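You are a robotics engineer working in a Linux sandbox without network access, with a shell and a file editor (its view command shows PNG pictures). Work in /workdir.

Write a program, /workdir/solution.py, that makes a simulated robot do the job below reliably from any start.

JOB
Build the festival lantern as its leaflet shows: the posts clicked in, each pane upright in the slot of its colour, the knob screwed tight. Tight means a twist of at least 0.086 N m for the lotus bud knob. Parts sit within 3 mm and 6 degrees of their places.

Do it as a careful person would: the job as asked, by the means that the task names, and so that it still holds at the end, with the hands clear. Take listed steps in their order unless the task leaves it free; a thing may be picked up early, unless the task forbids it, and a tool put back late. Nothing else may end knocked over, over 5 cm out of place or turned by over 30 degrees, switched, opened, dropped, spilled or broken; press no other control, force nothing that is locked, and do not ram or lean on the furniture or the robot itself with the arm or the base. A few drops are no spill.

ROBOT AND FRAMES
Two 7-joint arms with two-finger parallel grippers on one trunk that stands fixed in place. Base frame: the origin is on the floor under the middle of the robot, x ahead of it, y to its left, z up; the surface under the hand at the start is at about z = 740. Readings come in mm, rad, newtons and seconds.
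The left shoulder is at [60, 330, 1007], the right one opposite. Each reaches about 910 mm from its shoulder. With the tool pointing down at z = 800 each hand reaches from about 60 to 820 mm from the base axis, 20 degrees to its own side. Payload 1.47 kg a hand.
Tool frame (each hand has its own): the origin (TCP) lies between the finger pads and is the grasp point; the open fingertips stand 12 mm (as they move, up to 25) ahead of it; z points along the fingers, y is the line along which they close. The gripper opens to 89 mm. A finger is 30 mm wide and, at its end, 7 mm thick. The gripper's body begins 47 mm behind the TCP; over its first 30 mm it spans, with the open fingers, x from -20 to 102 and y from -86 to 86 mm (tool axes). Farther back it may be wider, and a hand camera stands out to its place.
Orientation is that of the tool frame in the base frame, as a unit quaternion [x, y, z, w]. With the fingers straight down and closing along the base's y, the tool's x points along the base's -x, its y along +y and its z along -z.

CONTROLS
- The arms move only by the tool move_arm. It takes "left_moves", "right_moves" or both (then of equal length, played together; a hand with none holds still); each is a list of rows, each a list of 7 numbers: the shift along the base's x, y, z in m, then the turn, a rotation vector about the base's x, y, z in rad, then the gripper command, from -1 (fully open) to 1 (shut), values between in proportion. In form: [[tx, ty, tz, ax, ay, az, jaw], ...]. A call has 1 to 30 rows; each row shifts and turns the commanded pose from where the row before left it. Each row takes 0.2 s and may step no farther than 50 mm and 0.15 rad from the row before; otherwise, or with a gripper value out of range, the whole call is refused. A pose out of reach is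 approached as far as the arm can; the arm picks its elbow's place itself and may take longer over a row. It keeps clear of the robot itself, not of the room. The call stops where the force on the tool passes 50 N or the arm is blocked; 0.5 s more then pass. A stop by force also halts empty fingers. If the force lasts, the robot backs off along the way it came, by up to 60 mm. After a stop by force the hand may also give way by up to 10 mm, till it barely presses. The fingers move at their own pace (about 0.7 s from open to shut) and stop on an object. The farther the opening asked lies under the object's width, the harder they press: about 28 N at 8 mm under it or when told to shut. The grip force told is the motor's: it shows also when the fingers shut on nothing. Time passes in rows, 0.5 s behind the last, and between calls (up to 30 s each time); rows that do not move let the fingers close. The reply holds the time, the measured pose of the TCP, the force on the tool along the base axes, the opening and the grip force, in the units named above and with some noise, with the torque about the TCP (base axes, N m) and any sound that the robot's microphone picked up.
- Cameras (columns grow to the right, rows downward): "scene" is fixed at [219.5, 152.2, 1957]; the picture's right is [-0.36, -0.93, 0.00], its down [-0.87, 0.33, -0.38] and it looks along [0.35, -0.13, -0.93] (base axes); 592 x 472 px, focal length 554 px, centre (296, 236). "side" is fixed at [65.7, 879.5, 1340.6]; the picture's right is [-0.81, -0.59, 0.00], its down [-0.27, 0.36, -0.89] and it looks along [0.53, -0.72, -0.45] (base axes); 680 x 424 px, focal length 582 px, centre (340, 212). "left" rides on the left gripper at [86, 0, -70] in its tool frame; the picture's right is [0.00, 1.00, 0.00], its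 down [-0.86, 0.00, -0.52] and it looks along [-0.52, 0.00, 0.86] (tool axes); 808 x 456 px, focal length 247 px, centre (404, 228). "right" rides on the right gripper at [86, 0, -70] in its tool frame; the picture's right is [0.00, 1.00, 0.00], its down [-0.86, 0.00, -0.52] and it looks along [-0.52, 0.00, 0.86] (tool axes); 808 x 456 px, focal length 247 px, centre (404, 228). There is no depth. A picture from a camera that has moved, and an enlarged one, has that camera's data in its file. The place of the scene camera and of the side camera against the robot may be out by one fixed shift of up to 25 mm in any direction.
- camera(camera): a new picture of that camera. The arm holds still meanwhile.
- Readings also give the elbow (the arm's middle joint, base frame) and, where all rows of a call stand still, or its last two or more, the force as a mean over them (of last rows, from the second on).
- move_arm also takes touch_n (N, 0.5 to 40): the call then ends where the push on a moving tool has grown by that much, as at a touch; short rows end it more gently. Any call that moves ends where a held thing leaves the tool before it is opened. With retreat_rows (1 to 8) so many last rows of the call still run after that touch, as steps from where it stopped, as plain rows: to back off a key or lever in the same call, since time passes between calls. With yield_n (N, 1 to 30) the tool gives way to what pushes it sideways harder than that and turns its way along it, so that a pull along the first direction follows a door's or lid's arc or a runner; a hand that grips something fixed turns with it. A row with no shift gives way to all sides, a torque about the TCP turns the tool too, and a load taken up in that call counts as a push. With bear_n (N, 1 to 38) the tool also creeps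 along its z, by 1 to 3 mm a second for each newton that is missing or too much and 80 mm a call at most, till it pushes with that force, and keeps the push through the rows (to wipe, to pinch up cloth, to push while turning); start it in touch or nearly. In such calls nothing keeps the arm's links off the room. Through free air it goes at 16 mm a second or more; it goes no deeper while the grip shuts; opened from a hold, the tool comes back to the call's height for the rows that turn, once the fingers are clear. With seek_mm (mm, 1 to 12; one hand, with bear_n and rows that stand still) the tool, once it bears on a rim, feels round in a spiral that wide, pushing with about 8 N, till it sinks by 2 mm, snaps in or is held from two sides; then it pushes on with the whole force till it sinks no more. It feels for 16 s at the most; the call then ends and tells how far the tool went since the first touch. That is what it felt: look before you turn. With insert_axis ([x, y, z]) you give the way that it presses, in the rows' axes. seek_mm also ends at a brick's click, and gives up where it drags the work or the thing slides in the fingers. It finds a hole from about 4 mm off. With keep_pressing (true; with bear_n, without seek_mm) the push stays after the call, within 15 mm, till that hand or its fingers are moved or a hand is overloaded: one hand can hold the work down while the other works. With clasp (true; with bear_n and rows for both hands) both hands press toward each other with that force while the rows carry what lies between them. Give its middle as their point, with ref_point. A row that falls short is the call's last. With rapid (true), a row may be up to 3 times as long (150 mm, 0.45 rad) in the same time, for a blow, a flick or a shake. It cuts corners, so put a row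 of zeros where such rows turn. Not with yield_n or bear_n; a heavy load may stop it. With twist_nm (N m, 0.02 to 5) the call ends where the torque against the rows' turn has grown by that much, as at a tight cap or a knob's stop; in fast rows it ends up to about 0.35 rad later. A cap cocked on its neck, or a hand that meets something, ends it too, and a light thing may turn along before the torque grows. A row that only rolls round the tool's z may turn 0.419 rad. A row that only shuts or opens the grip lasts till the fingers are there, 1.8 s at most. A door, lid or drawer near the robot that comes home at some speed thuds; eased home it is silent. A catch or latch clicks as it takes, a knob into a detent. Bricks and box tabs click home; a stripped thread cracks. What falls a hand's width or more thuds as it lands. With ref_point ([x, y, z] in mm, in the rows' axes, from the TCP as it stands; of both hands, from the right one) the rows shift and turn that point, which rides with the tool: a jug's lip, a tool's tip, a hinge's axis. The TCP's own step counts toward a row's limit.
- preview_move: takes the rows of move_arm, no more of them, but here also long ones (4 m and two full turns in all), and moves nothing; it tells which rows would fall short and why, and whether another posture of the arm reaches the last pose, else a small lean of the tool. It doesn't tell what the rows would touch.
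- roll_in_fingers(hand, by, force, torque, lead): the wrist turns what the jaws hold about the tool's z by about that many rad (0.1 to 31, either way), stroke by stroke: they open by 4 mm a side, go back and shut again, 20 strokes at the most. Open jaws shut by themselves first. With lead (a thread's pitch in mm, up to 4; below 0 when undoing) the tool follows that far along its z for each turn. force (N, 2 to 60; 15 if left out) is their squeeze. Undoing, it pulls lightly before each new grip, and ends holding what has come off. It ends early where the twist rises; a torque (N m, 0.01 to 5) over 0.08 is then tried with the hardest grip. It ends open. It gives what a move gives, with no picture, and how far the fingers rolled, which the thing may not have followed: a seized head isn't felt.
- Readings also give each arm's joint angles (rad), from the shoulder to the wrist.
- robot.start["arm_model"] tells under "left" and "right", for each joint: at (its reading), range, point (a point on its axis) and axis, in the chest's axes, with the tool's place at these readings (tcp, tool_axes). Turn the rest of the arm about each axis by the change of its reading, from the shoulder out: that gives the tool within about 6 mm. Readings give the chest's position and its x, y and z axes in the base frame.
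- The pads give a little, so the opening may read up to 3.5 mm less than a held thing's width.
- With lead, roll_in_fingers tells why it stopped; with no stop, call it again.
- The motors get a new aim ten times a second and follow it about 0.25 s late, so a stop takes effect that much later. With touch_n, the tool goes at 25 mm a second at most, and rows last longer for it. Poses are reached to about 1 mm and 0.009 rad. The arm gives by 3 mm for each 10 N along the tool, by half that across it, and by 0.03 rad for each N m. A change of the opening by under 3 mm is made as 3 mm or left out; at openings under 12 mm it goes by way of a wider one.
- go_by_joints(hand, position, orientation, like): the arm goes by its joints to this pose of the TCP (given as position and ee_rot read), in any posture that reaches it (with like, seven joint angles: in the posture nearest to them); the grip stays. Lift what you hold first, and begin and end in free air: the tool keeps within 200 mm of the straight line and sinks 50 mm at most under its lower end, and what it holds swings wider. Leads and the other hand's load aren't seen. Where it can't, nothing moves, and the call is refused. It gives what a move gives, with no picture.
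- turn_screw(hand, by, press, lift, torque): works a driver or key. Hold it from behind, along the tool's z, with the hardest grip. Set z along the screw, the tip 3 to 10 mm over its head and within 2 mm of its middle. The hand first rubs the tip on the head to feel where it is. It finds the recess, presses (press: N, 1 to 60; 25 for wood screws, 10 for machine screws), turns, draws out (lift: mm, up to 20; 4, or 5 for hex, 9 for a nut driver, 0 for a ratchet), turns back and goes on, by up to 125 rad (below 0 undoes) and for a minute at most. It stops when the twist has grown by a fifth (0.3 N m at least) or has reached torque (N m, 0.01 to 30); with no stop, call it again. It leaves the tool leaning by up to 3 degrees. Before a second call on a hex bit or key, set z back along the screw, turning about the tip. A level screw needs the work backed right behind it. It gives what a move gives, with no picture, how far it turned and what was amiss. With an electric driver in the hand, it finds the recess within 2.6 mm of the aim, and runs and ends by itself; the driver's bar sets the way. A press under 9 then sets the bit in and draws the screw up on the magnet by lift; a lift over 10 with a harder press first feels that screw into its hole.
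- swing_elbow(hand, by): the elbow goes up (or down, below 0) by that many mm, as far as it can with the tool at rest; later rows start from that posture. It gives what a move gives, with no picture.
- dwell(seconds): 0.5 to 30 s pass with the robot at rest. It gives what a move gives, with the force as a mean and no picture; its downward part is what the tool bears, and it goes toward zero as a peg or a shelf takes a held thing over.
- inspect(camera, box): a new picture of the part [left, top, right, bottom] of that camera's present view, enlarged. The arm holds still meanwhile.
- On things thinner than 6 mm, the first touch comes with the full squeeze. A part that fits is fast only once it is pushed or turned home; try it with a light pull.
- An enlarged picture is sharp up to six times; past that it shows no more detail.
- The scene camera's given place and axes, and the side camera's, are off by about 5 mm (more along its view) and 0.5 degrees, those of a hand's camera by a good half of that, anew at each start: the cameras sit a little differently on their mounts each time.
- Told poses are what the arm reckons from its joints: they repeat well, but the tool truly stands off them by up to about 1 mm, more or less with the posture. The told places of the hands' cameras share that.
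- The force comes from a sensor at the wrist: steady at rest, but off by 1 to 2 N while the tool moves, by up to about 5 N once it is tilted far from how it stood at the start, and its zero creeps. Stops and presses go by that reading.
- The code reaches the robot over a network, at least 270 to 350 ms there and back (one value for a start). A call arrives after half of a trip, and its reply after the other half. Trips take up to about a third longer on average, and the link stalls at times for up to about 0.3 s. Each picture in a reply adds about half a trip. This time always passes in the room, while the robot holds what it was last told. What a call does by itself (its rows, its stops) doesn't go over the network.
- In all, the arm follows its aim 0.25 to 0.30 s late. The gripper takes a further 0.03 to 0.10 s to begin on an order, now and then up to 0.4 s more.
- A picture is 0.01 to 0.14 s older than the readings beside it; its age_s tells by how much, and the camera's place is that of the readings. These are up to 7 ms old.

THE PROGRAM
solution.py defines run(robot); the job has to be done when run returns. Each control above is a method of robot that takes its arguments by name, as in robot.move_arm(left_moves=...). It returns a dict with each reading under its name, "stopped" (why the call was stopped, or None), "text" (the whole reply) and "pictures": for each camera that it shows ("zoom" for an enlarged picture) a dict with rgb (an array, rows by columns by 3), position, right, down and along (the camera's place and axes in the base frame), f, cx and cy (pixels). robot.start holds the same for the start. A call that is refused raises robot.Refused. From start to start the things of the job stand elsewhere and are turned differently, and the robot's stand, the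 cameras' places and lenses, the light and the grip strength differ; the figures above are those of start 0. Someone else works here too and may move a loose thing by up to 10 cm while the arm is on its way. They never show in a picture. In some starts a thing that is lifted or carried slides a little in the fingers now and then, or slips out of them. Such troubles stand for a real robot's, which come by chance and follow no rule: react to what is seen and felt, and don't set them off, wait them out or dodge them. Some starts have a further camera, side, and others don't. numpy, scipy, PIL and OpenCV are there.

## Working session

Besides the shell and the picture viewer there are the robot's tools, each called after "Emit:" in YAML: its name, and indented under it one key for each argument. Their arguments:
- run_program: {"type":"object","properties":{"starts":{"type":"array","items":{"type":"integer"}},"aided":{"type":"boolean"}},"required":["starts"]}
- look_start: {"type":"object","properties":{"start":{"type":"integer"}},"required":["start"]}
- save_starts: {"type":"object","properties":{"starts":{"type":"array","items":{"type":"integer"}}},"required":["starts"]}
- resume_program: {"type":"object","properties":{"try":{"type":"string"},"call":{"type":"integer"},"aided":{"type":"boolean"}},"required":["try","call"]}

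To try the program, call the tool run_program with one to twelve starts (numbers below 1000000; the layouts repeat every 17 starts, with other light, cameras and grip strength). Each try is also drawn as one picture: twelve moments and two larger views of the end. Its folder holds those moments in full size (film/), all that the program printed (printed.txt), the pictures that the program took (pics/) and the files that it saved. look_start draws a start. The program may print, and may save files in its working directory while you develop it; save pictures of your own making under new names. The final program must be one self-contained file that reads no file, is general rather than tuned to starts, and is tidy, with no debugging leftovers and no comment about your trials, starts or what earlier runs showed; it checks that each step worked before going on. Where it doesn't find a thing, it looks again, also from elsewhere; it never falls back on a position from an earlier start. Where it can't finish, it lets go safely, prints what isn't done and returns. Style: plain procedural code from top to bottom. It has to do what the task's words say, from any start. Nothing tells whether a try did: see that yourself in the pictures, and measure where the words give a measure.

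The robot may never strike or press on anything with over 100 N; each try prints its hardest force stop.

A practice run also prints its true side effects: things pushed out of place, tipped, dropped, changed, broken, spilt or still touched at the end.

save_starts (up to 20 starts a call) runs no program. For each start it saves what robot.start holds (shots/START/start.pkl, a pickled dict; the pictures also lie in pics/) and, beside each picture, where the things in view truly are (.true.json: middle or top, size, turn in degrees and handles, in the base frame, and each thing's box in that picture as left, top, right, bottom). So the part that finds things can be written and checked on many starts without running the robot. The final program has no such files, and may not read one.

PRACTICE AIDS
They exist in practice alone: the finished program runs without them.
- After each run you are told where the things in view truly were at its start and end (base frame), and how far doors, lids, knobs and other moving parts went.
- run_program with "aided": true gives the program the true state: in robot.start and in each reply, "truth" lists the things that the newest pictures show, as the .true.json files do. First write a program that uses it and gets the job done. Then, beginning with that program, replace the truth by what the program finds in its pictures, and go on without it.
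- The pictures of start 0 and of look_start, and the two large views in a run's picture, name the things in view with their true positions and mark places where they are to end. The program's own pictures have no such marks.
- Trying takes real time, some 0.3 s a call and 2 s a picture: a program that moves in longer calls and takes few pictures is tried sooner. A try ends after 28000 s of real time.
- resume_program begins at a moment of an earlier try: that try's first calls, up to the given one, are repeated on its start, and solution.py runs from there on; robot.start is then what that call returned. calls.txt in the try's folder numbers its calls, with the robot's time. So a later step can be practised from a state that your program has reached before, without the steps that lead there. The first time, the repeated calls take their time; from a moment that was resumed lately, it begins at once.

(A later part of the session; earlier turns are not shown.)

```bash
cd /workdir && cat src/57_fallen.py
```

```text
# ---------------------------------------------------------------- finding what has fallen

CELL = 5.0   # the side of the cells in which a fallen thing is sought


def viewpoints(hand, spot, tree, aways, levels, leans):
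    """Poses in easy reach from which the hand faces a spot, each with how awkward it is."""
    bearing, poses = heading(spot - shoulder(hand)), []
    for around, away, level, lean, roll in grid(span(2.0, 0.4), aways, levels, leans,
                                                (-1.4, 0, 1.4)):
        toward = spin(bearing + around)[:, 0]
        poses.append((vec(*(spot - away * toward)[:2], level),
                      turn(lean * np.cross(toward, UP)) @ tool_axes(bearing + roll)))
    joints, strain = postures(hand, poses)
    wrists = arm_links(hand, joints)[0][:, 4]
    own_side = (SIDE[hand] * wrists[:, 1] > 40) & (wrists[:, 0] > 130)
    awkward = (0.15 - joints[:, 1]).clip(0) + (0.5 - joints[:, 5]).clip(0) + strain ** 3
    easy = (strain < 0.8) & own_side & (arm_gaps(tree, hand, joints) > 40)
    return [(poses[k], awkward[k]) for k in np.flatnonzero(easy)]


def go_and_look(hand, ranked, tree):
    """Takes the hand to the best of some (cost, pose) that has room and a way to it."""
    roomy = (pose for _, pose in sorted(ranked, key=lambda pair: pair[0])
             if hand_gap(tree, pose, OPEN) > 35)
    STATE["opening"][hand] = OPEN
    return any(travel(hand, pose) for pose in itertools.islice(roomy, 6))


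def look_round(spot, aways=(70, 200, 330), levels=(990, 1070), leans=(0.2, 0.7)):
    """Views from many sides of what lies round a spot on the table."""
    around, rays = spot + grid(span(130, 65), span(130, 65), (5, 130)), [np.zeros(3)]
    for hand in HANDS:
        park(hand)
    views = [photo(camera, around) for camera in fixed_cameras()]
    for hand, count in zip(sorted(HANDS, key=lambda hand: norm(spot - shoulder(hand))), (3, 2)):
        tree, lens = obstacles(hand), lens_of(hand)
        options = viewpoints(hand, spot, tree, aways, levels, leans)
        for _ in range(count):
            ranked = []
            for pose, awkward in options:
                view = lens_at(lens, pose)
                ray = view["told"][0] - spot
                novelty = min(norm(unit(ray) - np.array(rays)).min(), 0.7)
                ranked.append((norm(ray) / 600 + 0.4 * awkward - 1.5 * novelty
                               - in_sight(view, around, []).mean(), pose))
            if go_and_look(hand, ranked, tree):
                views.append(photo(hand, around))
                rays.append(unit(lens_of(hand)["told"][0] - spot))
        park(hand)
    return [view for view in views if view]


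def buried(points, things):
    """Which points lie well inside the table or one of the things."""
    inside = points[:, 2] < TABLE - 2
    for thing in things:
        near = np.flatnonzero(norm(points - middle_of(thing)) < thing["shape"]["radius"])
        local = carry(invert(thing["pose"]), points[near])
        for planes in thing["shape"]["solids"]:
            inside[near] |= (local @ planes[:, :3].T + planes[:, 3]).max(1) < -1.5
    return inside


def colour_votes(thing, view, points):
    """How much a view speaks for or against the thing being at each point. Its colour counts
    for little in front of known things that have that colour too."""
    shrink = shrink_for(view, points.mean(0), 0.6 * CELL)
    names = {thing["colour"] or COLOUR_NAMES[int(c)] for c in set(thing["shape"]["dots"][:, 6])}

    def likeness_at(picture, places):
        return np.max([sample_map(picture, name, shrink, project(view, places)) for name in names], 0)

    others = known_things([thing])
    unlike = [other for other in others if other["kind"] != "leaflet" and np.mean(
        np.r_[0, likeness_at(view, dots_in_sight(view, [other], 100)[0])] > 0.4) < 0.3]
    alike, anew = likeness_at(view, points), likeness_at(unexplained(view, [thing, *unlike]), points)
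    seen = np.concatenate([in_sight(view, part, others) for part in np.array_split(points, 40)])
    return seen * ((alike - 0.3).clip(max=0.12) + (anew - 0.4).clip(0, 0.25))


def unlike_ones(poses, scores, apart, most):
    """The best poses, leaving out those whose ends are near those of a better one."""
    ends, scores, kept = np.array([[p[0], p[0] + 100 * p[1][:, 2]] for p in poses]), scores.copy(), []
    while len(kept) < most and scores.max() > -9:
        kept.append(poses[scores.argmax()])
        scores[norm(ends - ends[scores.argmax()]).sum(1) < apart] = -9
    return kept


def likely_poses(thing, views, spot):
    """Poses of any kind round a spot, at which the views show the thing's colours and edges."""
    shape, size = thing["shape"], (69, 69, 50)
    cells = np.indices(size).reshape(3, -1).T
    points = spot + CELL * (cells - (34, 34, -0.5))
    votes = np.mean([colour_votes(thing, view, points) for view in views], axis=0)
    votes = np.where(buried(points, known_things([thing])), -0.3, votes).reshape(size)
    smooth = gaussian_filter(votes.clip(0), shape["radius"] / CELL / 5)
    middles = np.argsort(-smooth.ravel())[:6000]
    rim = int(shape["radius"] / CELL) + 2
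    votes = np.pad(votes, rim, constant_values=-0.2).astype(np.float32)
    strides = np.array(votes.strides) // votes.itemsize
    body = shape["dots"][:40, :3] - shape["dots"][:40, 3:6] - shape["middle"]
    turns = Rotation.random(2000, random_state=0).as_matrix()
    starts = (cells[middles] + rim) @ strides
    offsets = (body @ turns.transpose(0, 2, 1) / CELL).round().astype(int) @ strides
    scores = np.array([votes.ravel()[row[:, None] + starts].mean(0) for row in offsets])
    poses = [(points[middle] - turns[k] @ shape["middle"], turns[k])
             for middle, k in zip(middles, scores.argmax(0))]
    poses, merits = unlike_ones(poses, scores.max(0), 25, 150), []
    for pose in poses:
        set_pose(thing, pose)
        merits.append(sum(sweep(thing, view, 3 * grid(*[(-1, 0, 1)] * 3), [0 * UP], 4, 40, 80)
                          for view in views).max())
    return unlike_ones(poses, np.array(merits), 50, 6)


def afloat(thing, play):
    """A thing that is free in every way, as fit takes it."""
    return thing, middle_of(thing), freedom([play] * 3, [play * 90 / thing["shape"]["radius"]] * 3)


def search_freely(thing, views):
    """Moves and turns a thing every way, in ever smaller steps, to where the views show it."""
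    for step in (4.0, 3.0, 1.5):
        shifts = step * grid(*[range(-2, 3)] * 3)
        turns = grid((-1, 0, 1), (-1, 0, 1), (-1, 0, 1) if thing["shape"]["fold"] else [0])
        turns = turns * (1.5 * step / vec(*thing["shape"]["reaches"])) @ thing["pose"][1].T
        scores = sum(sweep(thing, view, shifts, turns, step, 60, 120) for view in views)
        row, column = np.unravel_index(scores.argmax(), scores.shape)
        set_pose(thing, shifted(pivoted(thing["pose"], turn(turns[row]), pivot_of(thing)),
                                shifts[column]))


def tell_top(pane, views):
    """Turns a loose pane's pose end for end if the views say so: its dark rim is widest at the
    foot, and its emblem is nearer the top."""
    vote = 0.0
    for view in views:
        face = 2.5 * np.sign(carry(invert(pane["pose"]), eye_of(view)[0])[1])
        for way in (1, -1):
            rim, field, emblem = (carry(pane["pose"], grid(range(-wide, wide + 1, 2), [face],
                                                           59 + way * np.arange(*heights)))
                                  for wide, heights in ((22, (-52, -45)), (22, (-41, -35)),
                                                        (8, (13, 25))))
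            rim, field, emblem = (sample(view["rgb"], project(view, points))[
                in_sight(view, points, known_things([pane]))] for points in (rim, field, emblem))
            clear = abs(unit(eye_of(view)[0] - middle_of(pane)) @ pane["pose"][1][:, 1])
            if min(len(rim), len(field)) > 40:
                vote += way * clear * np.log(np.median(field.sum(1)) / np.median(rim.sum(1)))
            if len(emblem) > 40:
                vote += 0.3 * way * clear * (colour_distance(chroma(emblem), pane["colour"])
                                             > 0.3).mean()
    if vote < 0:
        set_pose(pane, end_for_end(pane))


def is_near_seat(thing, station):
    off = thing["pose"][0] - seat_pose(station)[0]
    return (norm(off[:2]) < (9 if thing["kind"] == "pane" else 3)
            and abs(off[2]) < station["short"] + 1 and lean_of(thing) < 9 * DEG)


def fit_freely(thing, views, pose, near):
    """Fits a thing from a pose, free in every way and then at rest, with the things near it.
    Gives (merit, pose) for each fit that is possible and borne out."""
    fits, others = [], known_things([thing])
    skins, steady = cKDTree(skin_of(others)), [resting(other, 0.3) for other in near]
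    set_pose(thing, pose)
    search_freely(thing, views)
    for at_ease in (False, True):
        if at_ease and norm(middle_of(thing) - carry(at_rest(thing, thing["pose"]),
                                                     thing["shape"]["middle"])) > 10:
            break
        if at_ease:
            set_pose(thing, at_rest(thing, thing["pose"]))
        fit(views, [resting(thing) if at_ease else afloat(thing, 4)] + steady)
        skin = skin_of([thing])
        if (skins.query(skin)[0] < 3).mean() < 0.65 and buried(skin, others).mean() < 0.2 \
                and borne_out([thing], views):
            fits.append((merit_of(thing, views) + 0.02 * at_ease, thing["pose"]))
    return fits


def end_for_end(thing):
    return pivoted(thing["pose"], turn(math.pi * thing["pose"][1][:, 1]), middle_of(thing))


def turns_like(thing):
    return [thing["pose"], end_for_end(thing)]


def rests_like(thing):
    """Every way in which a compact thing may rest where it is posed."""
    start, spot, poses = thing["pose"], middle_of(thing), []
    for position, axes in resting_poses(thing["kind"]) if thing["shape"]["radius"] < 60 else ():
        for yaw in np.arange(1 if is_upright((position, axes)) else 6) * 60 * DEG:
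            place_middle(thing, (position, spin(yaw) @ axes), spot)
            poses.append(thing["pose"])
    set_pose(thing, start)
    return poses


def find_fallen(thing):
    """Looks for a part round where it was last known, however it has come to lie."""
    start, spot = thing["pose"], vec(*middle_of(thing)[:2], TABLE)
    views = look_round(spot)
    stations = [station for station in thing["stations"] if station["host"]]
    near = [other for other in known_things([thing]) if other["host"] is None and not is_askew(other)
            and other["kind"] != "leaflet" and norm(other["pose"][0] - spot) < 300]
    fit(views, [resting(other) for other in near])
    fits = [found for pose in [start, *map(seat_pose, stations), *likely_poses(thing, views, spot)]
            for found in fit_freely(thing, views, pose, near)]
    for poses_like in (rests_like, turns_like) if fits else ():
        set_pose(thing, max(fits, key=lambda found: found[0])[1])
        fits += [found for pose in poses_like(thing) for found in fit_freely(thing, views, pose, near)]
    merit, pose = max(fits, key=lambda found: found[0], default=(0, start))
    thing["lost"] = merit < 1.2
    set_pose(thing, start if thing["lost"] else pose)
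    if thing["lost"]:
        return False
    if thing["kind"] == "pane":
        tell_top(thing, views)
    pose = thing["pose"]
    if not any(is_near_seat(thing, station) and fit_seated(thing, station, views)
               for station in stations):
        set_pose(thing, pose)
        thing.update(lost=False, failures=[])
        if not is_askew(thing):
            set_pose(thing, at_rest(thing, pose))
    return True


def find_rolled(thing):
    """Looks for a part all over the table, and closely at each new spot where it seems to be."""
    start = thing["pose"]
    searched = [middle_of(thing)]
    for view in lookouts():
        if find(thing, view):
            thing["lost"] = True
            if norm((middle_of(thing) - searched)[:, :2]).min() > 100:
                searched.append(middle_of(thing))
                if find_fallen(thing):
                    return True
    set_pose(thing, start)
    return False


def find_missing():
    """Finds again whatever has dropped out of a hand or is not where it was."""
    for thing in loose_things():
        if thing["lost"] and thing["kind"] not in ("leaflet", "base", "rack", "block"):
            if not (find_fallen(thing) or find_rolled(thing)):
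                find_fallen(thing)
    return find_lost()


def panes_stand():
    """Whether views from all round the closed lantern show each pane upright in its slot."""
    base, panes = THINGS["base"], of_kind("pane")
    views = look_round(base["pose"][0], (260, 340), (900, 970), (0.7, 1.1))
    fit(views, [resting(base, 1.5)])
    for pane in panes:
        find_lean(pane, views)
    fit(views, [resting(base, 0.1)] + [in_holder(pane) for pane in panes])
    level_out(base)
    return max(map(lean_of, panes)) < 3.5 * DEG
```

```bash
cd /workdir && cat src/80_handle.py
```

```text
# ---------------------------------------------------------------- taking things

def find_again(root, hand, view):
    """Fits a loose thing in a close view; if it is not there, looks for it round about."""
    if view is not None:
        there = settle_on(root, view, [root["pose"]], 10, 0.08)
        if there and evidence(firm_family(root), [view])[0] > 0.75 or settle_anyhow(root, view):
            return True
    for camera in (hand, *fixed_cameras()):
        if find(root, photo(camera), middle_of(root), 150):
            return True
    for member in family(root):
        member["lost"] = True
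    return False


def look_at(thing, hand):
    """Measures a thing from the hand that waits by it. False if it is no longer about there."""
    root, before = root_of(thing), middle_of(thing)
    view = photo(hand, room_round([thing], 20 if root is thing else 45))
    if thing["host"] in HANDS:
        return view is not None and fit_held(thing, [view, photo(thing["host"])], [], 2)
    if view and is_askew(thing):
        fit([view], [afloat(thing, 1.5)])
    elif not find_again(root, hand, view) or view is None:
        return False
    if norm(middle_of(thing) - before) > 12:
        return False
    for pane in riders(root["name"]) if thing["kind"] == "pane" else []:
        if pane["kind"] == "pane" and norm(pane["pose"][0] - thing["pose"][0]) < 45:
            find_lean(pane, [view])
    if root is not thing:
        fit([view], [in_holder(thing)], (3, 2, 1.5, 1.0, 0.7))
    elif thing["kind"] == "pane" and not is_askew(thing):
        tell_top(thing, [view])
    if not borne_out([thing], [view]):
        thing.update(host=None, lost=True)
    level_out(root)
    return not thing["lost"]


def centred(pose, thing, grip):
    """A thing's pose in the tool frame after the fingers have shut on it."""
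    point = carry(pose, carry(grip["pose"], vec(0, 0, 12)))
    closing = pose[1] @ grip["pose"][1][:, 1]
    if thing["kind"] in ("pane", "base"):
        rotation = align(closing, vec(0, 1, 0))
    else:
        rotation = align(pose[1][:, 2], unit(pose[1][:, 2] * (1, 0, 1)))
    return shifted(pivoted(pose, rotation, point), -point[1] * vec(0, 1, 0))


def let_go(hand, opening):
    """Opens the fingers and draws them back."""
    for thing in riders(hand):
        thing["host"] = None
    set_opening(hand, opening)
    return go(hand, backed(tool_pose(hand)))


def grasp(thing, hand, grip, angle):
    """Goes to a thing, looks at it and shuts the fingers on it. False if they hold nothing."""
    on_thing = compose((vec(0, 0, 0), spin(angle)), grip["pose"])
    STATE["opening"][hand] = grip["opening"]
    if not ((thing["host"] in HANDS or park(other_hand(hand)))
            and travel(hand, backed(compose(thing["pose"], on_thing)))
            and not thing["lost"] and look_at(thing, hand)):
        return False
    tool = compose(thing["pose"], on_thing)
    if off_goal(hand, backed(tool)) > 25 \
            or hand_gap(obstacles(hand, family(thing)), tool, grip["opening"]) < 0.7:
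        return False
    free = force_on(hand)
    if go_exactly(hand, backed(tool, BACK - 5), 1.5) and go(hand, tool, touch_n=5) \
            and go_exactly(hand, tool, touch_n=5) and norm(force_on(hand) - free) < 4:
        set_opening(hand, max(grip["width"] - (5 if thing["kind"] == "drum" else 9), 0))
        if is_gripped(hand, grip):
            planned = thing["pose"][0], thing["pose"][1] @ spin(angle)
            in_hand = centred(compose(invert(tool_pose(hand)), planned), thing, grip)
            thing.update({"host": hand, "lost": False, "grip": grip,
                          "in hand": (in_hand[0], in_hand[1] @ spin(-angle))})
            return True
    let_go(hand, grip["opening"])
    return False


def take(thing, hand, grip, angle):
    """Grasps a thing and draws it straight up, till it and the hand are free."""
    rise, host = rise_of(thing), thing["host"]
    if not grasp(thing, hand, grip, angle):
        return False
    start, tree = STATE["aim"][hand], obstacles(hand, family(thing))
    while host is None and rise < 150 \
            and hand_gap(tree, shifted(start, rise * UP), grip["width"]) < 8:
        rise += 10
    if not go(hand, shifted(tool_pose(hand), rise * UP), touch_n=6) and thing["host"] == hand:
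        play(hand, straight(STATE["aim"][hand], start))
        let_go(hand, grip["opening"])
        thing["host"] = host
    return thing["host"] == hand


def pass_over(thing, station):
    """Passes the held thing from hand to hand till it is held by a grip that serves at a station."""
    tried = []
    for _ in range(5):
        giver, held, plan = thing["host"], thing["grip"], plan_passing(thing, station, tried)
        if plan is None:
            return False
        (meeting, grip, angle), taker = plan, other_hand(giver)
        tried.append(meeting)
        if park(taker) and travel(giver, meeting) and thing["host"] == giver \
                and grasp(thing, taker, grip, angle):
            let_go(giver, held["opening"])
            park(giver)
        if thing["host"] not in HANDS:
            return False
        if thing["host"] == taker and grip["places"] and abs(grip["tilt"]) <= station["steepest"]:
            return True
    return False


def lay_down(thing):
    """Lowers the held thing, however it is held, onto a free part of the table and lets go."""
    hand = thing["host"]
    park(other_hand(hand))
    for spot in free_spots(hand, thing):
        axes = tool_axes(heading(spot - shoulder(hand)[:2]))
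        below = max(carry(thing["in hand"], thing["shape"]["skin"])[:, 2].max(), 25)
        if travel(hand, (vec(*spot, TABLE + below + 25), axes)):
            break
    aim = STATE["aim"][hand]
    play(hand, straight(aim, (vec(*aim[0][:2], TABLE + 20), aim[1]), 10), touch_n=3)
    let_go(hand, thing["grip"]["opening"] + 10)
    thing["lost"] = True


# ---------------------------------------------------------------- watching a joint

def height_over(thing, station):
    return thing["pose"][0][2] - seat_pose(station)[0][2]


def joint_of(station):
    """Points that enclose the place where a thing meets its seat."""
    reach = (-station["size"], station["size"])
    return seat_pose(station)[0] + grid(reach, reach, (-8, 8)) + station["mouth"] * UP


def watch(hand, thing, station):
    """Takes the free hand to where its camera best shows the held thing go into its seat.

    The holding hand's camera can't tell well how the thing lies between the pads."""
    seat, held = seat_pose(station)[0], tool_pose(thing["host"])
    cloud, height = obstacles(hand).data, height_over(thing, station)
    tree = cKDTree(np.vstack([cloud, cloud - height * UP, cloud + BACK * UP]))
    skin = skin_of([thing])
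    skin = np.r_[skin[thinned(len(skin), 30)], joint_of(station) + height * UP]
    lens, others, ranked = lens_of(hand), known_things(family(thing)), []
    for pose, awkward in viewpoints(hand, seat, tree, (230, 320), (930, 1020, 1110), (0.45, 0.85)):
        view = lens_at(lens, pose)
        seen = in_sight(view, np.r_[skin, skin - height * UP], others).reshape(2, -1).mean(1)
        ray = middle_of(thing) - height * UP - view["told"][0]
        merit = seen[0] * (0.3 + seen[1]) * (0.4 + abs(unit(ray) @ held[1][:, 1]))
        if seen[0] > 0.4:
            tried = sum(norm(pose[0] - spot) < 120 for spot in station["poor views"])
            ranked.append((norm(ray) / 1500 + 0.4 * awkward + 0.5 * tried - merit, pose))
    return go_and_look(hand, ranked, tree)


def in_fingers(thing, play):
    """A held thing, free to slide and turn on the pads, as fit takes it."""
    twist = 3 if thing["kind"] in ("frame", "roof") else 1
    return thing, pivot_of(thing), freedom(play * vec(1.5, 0.3, 1.5), play * vec(0.5, 2.5, twist),
                                           tool_pose(thing["host"])[1])


def fit_held(thing, views, roots, sideways):
    """Fits a held thing along with things on the table. False if the views don't bear it out.

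    The last so many views show it from the side; only they can tell if it slid in the fingers."""
    start, fits = thing["pose"], []
    for slid in (False, True) if sideways else (False,):
        set_pose(thing, start)
        if slid:
            search(thing, views[-sideways:], 28, 0.6)
        fit(views, [in_fingers(thing, 1.0 if sideways else 0.1)]
            + [resting(root, 2.0) for root in roots])
        fits.append((merit_of(thing, views) - 0.03 * slid, [view["error"] for view in views],
                     [member["pose"] for member in (thing, *roots)]))
    _, errors, poses = max(fits, key=lambda row: row[0])
    for view, error in zip(views, errors):
        view["error"] = error
    for member, pose in zip((thing, *roots), poses):
        set_pose(member, pose)
    if not matches(thing, views):
        set_pose(thing, start)
        return False
    sunk = start[0][2] - thing["pose"][0][2]
    common = sum(TABLE - root["pose"][0][2] for root in roots)
    set_pose(thing, shifted(thing["pose"], (sunk if abs(sunk - common) < 1.2 else common) * UP))
    thing["in hand"] = compose(invert(tool_pose(thing["host"])), thing["pose"])
    return True


def look_at_joint(thing, station, watchers):
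    """Measures the held thing and what it goes into, in the same pictures. False if either is
    not as it should be."""
    hand, root = thing["host"], root_of(THINGS[station["host"]])
    own = [view for view in (photo(hand), photo(hand, joint_of(station))) if view]
    across = [photo(camera, np.r_[room_round([thing], 35), joint_of(station)])
              for camera in watchers]
    views = own + [view for view in across if view]
    set_pose(root, at_rest(root, root["pose"]))
    start = root["pose"]
    held = fit_held(thing, views, [root], len(views) - len(own))
    if watchers and not matches(root, views):
        set_pose(root, start)
        search(root, views, 8, 0.05)
        held = fit_held(thing, views, [root], len(views) - len(own))
    pose, stands = root["pose"], matches(root, views)
    if not stands:
        stands = find_again(root, hand, None) and norm(root["pose"][0] - pose[0]) < 1.5
        if stands:
            set_pose(root, pose)
    level_out(root)
    return held and stands


def matches(thing, views):
    """Whether each view that shows enough of a thing has its edges where they should be."""
    found = [evidence(firm_family(thing), [view]) for view in views]
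    return all(count < 40 or edges > 0.6 for edges, _, count in found)


# ---------------------------------------------------------------- joining things

def tool_over(thing, station, angle, height):
    """The tool's pose that has the held thing so high over its seat."""
    position, axes = seat_pose(station)
    return compose((position + height * UP, axes @ spin(angle)), invert(thing["in hand"]))


def off_line(thing, station, goal):
    """How far aside the held thing's joint is from where it would be with the tool at the goal."""
    joint = seat_pose(station)[0] + (height_over(thing, station) + station["foot"]) * UP
    change = compose(goal, invert(tool_pose(thing["host"])))
    twist = abs(turn_of(change[1])[2]) * station["size"] if thing["shape"]["fold"] else 0
    return norm((carry(change, joint) - joint)[:2]) + 0.5 * twist


def enter(thing, station, angle, aside, free):
    """Eases the held thing into the mouth of its seat in small steps, each of which also
    corrects it sideways. False if it meets the rim."""
    hand, entry, height = thing["host"], station["entry"], height_over(thing, station)
    for step in range(20):
        goal = shifted(tool_over(thing, station, angle, height), aside)
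        waiting = 0.6 < height - entry < 3.2 and step < 10 and off_line(thing, station, goal) > 0.35
        down = 0.3 if waiting else min(2.0, max(1.3, height - entry - 2.5))
        go(hand, shifted(eased(hand, goal), -down * UP))
        if thing["host"] != hand:
            return False
        height = height_over(thing, station)
        if height < max(entry - 3, station["short"]) or (force_on(hand) - free)[2] > 2.5:
            break
    return height < max(entry - 2, station["short"])


def lower(thing, station):
    """Lowers the held thing till it meets something, and harder if it sticks on the way in.
    False if it does not get to its seat."""
    hand = thing["host"]
    for push in (3, 5, 8):
        drop, aim = height_over(thing, station) + 8, STATE["aim"][hand]
        play(hand, straight(aim, shifted(aim, -drop * UP), 2.0), touch_n=push)
        if thing["host"] != hand or height_over(thing, station) < station["short"]:
            return thing["host"] == hand
    return False


def insert(thing, station, angle):
    """Brings the held thing down from over its seat and in. Where it meets the rim, it is
    lifted and tried a little aside, best the way that the rim pushed it."""
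    hand, aside = thing["host"], 0 * UP
    go_exactly(hand, tool_over(thing, station, angle, height_over(thing, station)), 1.5)
    free = force_on(hand)
    if not (go(hand, tool_over(thing, station, angle, station["entry"] + 7), touch_n=5)
            and thing["host"] == hand and look_at_joint(thing, station, [])):
        return False
    for guess in ring_of(1.0, 0, 5)[[0, 2, 4, 1, 3]]:
        if enter(thing, station, angle, aside, free):
            return lower(thing, station)
        push = (force_on(hand) - free) * (1, 1, 0)
        aside = aside + 0.8 * unit(push) if norm(push) > 1 else seat_pose(station)[1] @ guess
        go(hand, shifted(tool_pose(hand), 4 * UP))
        if thing["host"] != hand or norm(force_on(hand) - free) > 3:
            break
    return False


def join(thing, station, angle, watchers):
    """Measures the held thing over its seat and lowers it in. The knob goes only a little way
    down its stud, so it is looked at once more."""
    seat = seat_pose(station)[0]
    if not (look_at_joint(thing, station, watchers) and norm(seat_pose(station)[0] - seat) < 12
            and insert(thing, station, angle)):
        return False
    return thing["kind"] != "knob" or (look_at_joint(thing, station, watchers)
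                                       and height_over(thing, station) < station["short"])


def put(thing, station, angle):
    """Carries the held thing to a station and lowers it in. It is still held when this ends."""
    hand = thing["host"]
    for _ in range(3):
        grip = dict(thing["grip"], pose=invert(thing["in hand"]))
        cost, better = best_stance(hand, obstacles(hand, family(thing), parked=True), thing,
                                   seat_pose(station), station["rise"], grip)
        angle = better if cost < math.inf else angle
        if not (park(other_hand(hand)) and thing["host"] == hand
                and travel(hand, tool_over(thing, station, angle, station["rise"]))
                and thing["host"] == hand):
            return False
        if station["host"] is None:
            return lower(thing, station)
        watcher = other_hand(hand)
        watchers = [watcher] if watch(watcher, thing, station) else fixed_cameras()
        if thing["host"] == hand and join(thing, station, angle, watchers):
            return True
        if thing["host"] != hand:
            return False
        station["poor views"].append(tool_pose(watcher)[0])
        go(hand, shifted(tool_pose(hand),
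                         max(station["rise"] - height_over(thing, station), 0) * UP))
        if thing["host"] != hand or THINGS[station["host"]]["lost"]:
            return False
    return False


def press(post, station):
    """Pushes the held post straight down, a little harder each time, till it clicks."""
    hand = post["host"]
    (position, axes), aim, free = tool_pose(hand), STATE["aim"][hand], force_on(hand)[2]
    clicked = False
    for _ in range(25):
        push = force_on(hand)[2] - free
        if clicked or push > 45.5 or post["host"] != hand:
            break
        down = min(4.0, (47 - push) / 1.5)
        moved = go(hand, (vec(*position[:2], tool_pose(hand)[0][2] - down), axes))
        clicked = "snap" in STATE["text"] or "click" in STATE["text"]
        if not moved:
            return clicked
    play(hand, straight(STATE["aim"][hand], (vec(*aim[0][:2], tool_pose(hand)[0][2]), aim[1])))
    return clicked


def check_seat(thing, station):
    """Whether the hands' cameras show a thing at a station, where one of the hands just had it."""
    hands = sorted(HANDS, key=lambda hand: norm(tool_pose(hand)[0] - middle_of(thing)))
    views = [view for view in (photo(hand, room_round([thing], 45)) for hand in hands) if view]
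    return fit_seated(thing, station, views)


def roll(hand, by):
    """Rolls the knob along its thread by so many rad, or till it resists; then True."""
    note(STATE["robot"].roll_in_fingers(hand=hand, by=by, force=15, torque=TWIST if by > 0 else 1,
                                        lead=math.copysign(1, by)))
    STATE["aim"][hand] = tool_pose(hand)
    return "torque asked" in str(STATE["stopped"])


def screw(knob, station):
    """Turns the held knob down its thread till it is tight on the roof. After a short first
    stroke the hand lets go and sets itself true to the knob."""
    hand = knob["host"]
    by, over_knob = 0.8, tool_pose(hand)[0][2] - knob["pose"][0][2]
    for _ in range(9):
        tight = roll(hand, by) and by > 0
        set_opening(hand, knob["grip"]["opening"])
        if not check_seat(knob, station):
            return False
        if tight and height_over(knob, station) < 2:
            return True
        by, axes = -min(by / 2, 7) if tight else 20, tool_pose(hand)[1]
        go_exactly(hand, (knob["pose"][0] + over_knob * UP, align(axes[:, 2], -UP) @ axes),
                   touch_n=5)
    return False


def unscrew(knob):
    """Turns the knob off its thread and lifts it clear. False if it does not come off."""
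    hand = take_hold(knob, knob["station"])
    for _ in range(4 if hand else 0):
        roll(hand, -20)
        if is_gripped(hand, knob["grip"]):
            knob.update(host=hand, lost=False)
            return go(hand, shifted(tool_pose(hand), knob["station"]["rise"] * UP), touch_n=6)
    return False


def stand_free(pane, hand):
    """Opens the fingers round a pane, at first only a little. It has play in its slot and may
    tip; then it is taken again and set down a little to the other side."""
    home, aside = tool_pose(hand), 0.0
    across = home[1][:, 1]
    for tries_left in range(11, -1, -1):
        for opening in (10.5, 17):
            STATE["opening"][hand] = opening
            stand_still(hand, 6)
        views = [photo(hand, room_round([pane], 10))]
        find_lean(pane, views)
        fit(views, [in_holder(pane)])
        lean = pane["pose"][1][:, 2] @ across
        if abs(lean) < 1.4 * DEG or not tries_left:
            break
        aside = np.clip(aside - math.copysign(0.3, lean), -0.6, 0.6)
        set_opening(hand, 0)
        for rise in (2.0, -0.3):
            go(hand, shifted(home, aside * across + rise * UP))


def is_at(thing, station):
    return not thing["lost"] and thing["station"] is station and thing["host"] == station["host"]


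def sits_at(thing, station):
    """Whether a thing is known to sit right in a station's seat; a pane may yet lean there."""
    off = norm(thing["pose"][0] - seat_pose(station)[0])
    return is_at(thing, station) and (off < 4 if thing["kind"] == "pane"
                                      else off < 2.5 and lean_of(thing) < 4.5 * DEG)


def take_hold(thing, station):
    """Grasps a thing where it is, by a grip that suits its station. Gives the hand, or None."""
    here = make_station(None, thing["pose"], 0, 0, 0, steepest=station["steepest"])
    cost, *hop = best_hop(thing, here, here, {}, grips_of(thing["kind"]))
    if cost == math.inf:
        return None
    if grasp(thing, *hop[:3]):
        return hop[0]
    thing["failures"].append((hop[0], hop[1]["cost"]))
    return None


def release(thing, station, hand):
    """Lets go of a thing at its station and checks with both cameras that it sits right."""
    thing.update(host=station["host"], station=station, lost=False)
    if thing["kind"] == "pane" and station["host"] == "base":
        stand_free(thing, hand)
    let_go(hand, max(thing["grip"]["opening"], STATE["opening"][hand]))
    if station["host"] is None:
        set_pose(thing, at_rest(thing, thing["pose"]))
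        return look_at(thing, hand) and is_upright(thing["pose"]) == is_upright(station["seat"])
    return check_seat(thing, station) and sits_at(thing, station)


def straighten(pane):
    """Takes a pane that leans against a rail of its slot and sets it upright."""
    hand = take_hold(pane, pane["station"])
    if hand:
        foot, axes = pane["pose"]
        go_exactly(hand, pivoted(tool_pose(hand), align(axes[:, 2], UP), foot), touch_n=8)
        release(pane, pane["station"], hand)
```

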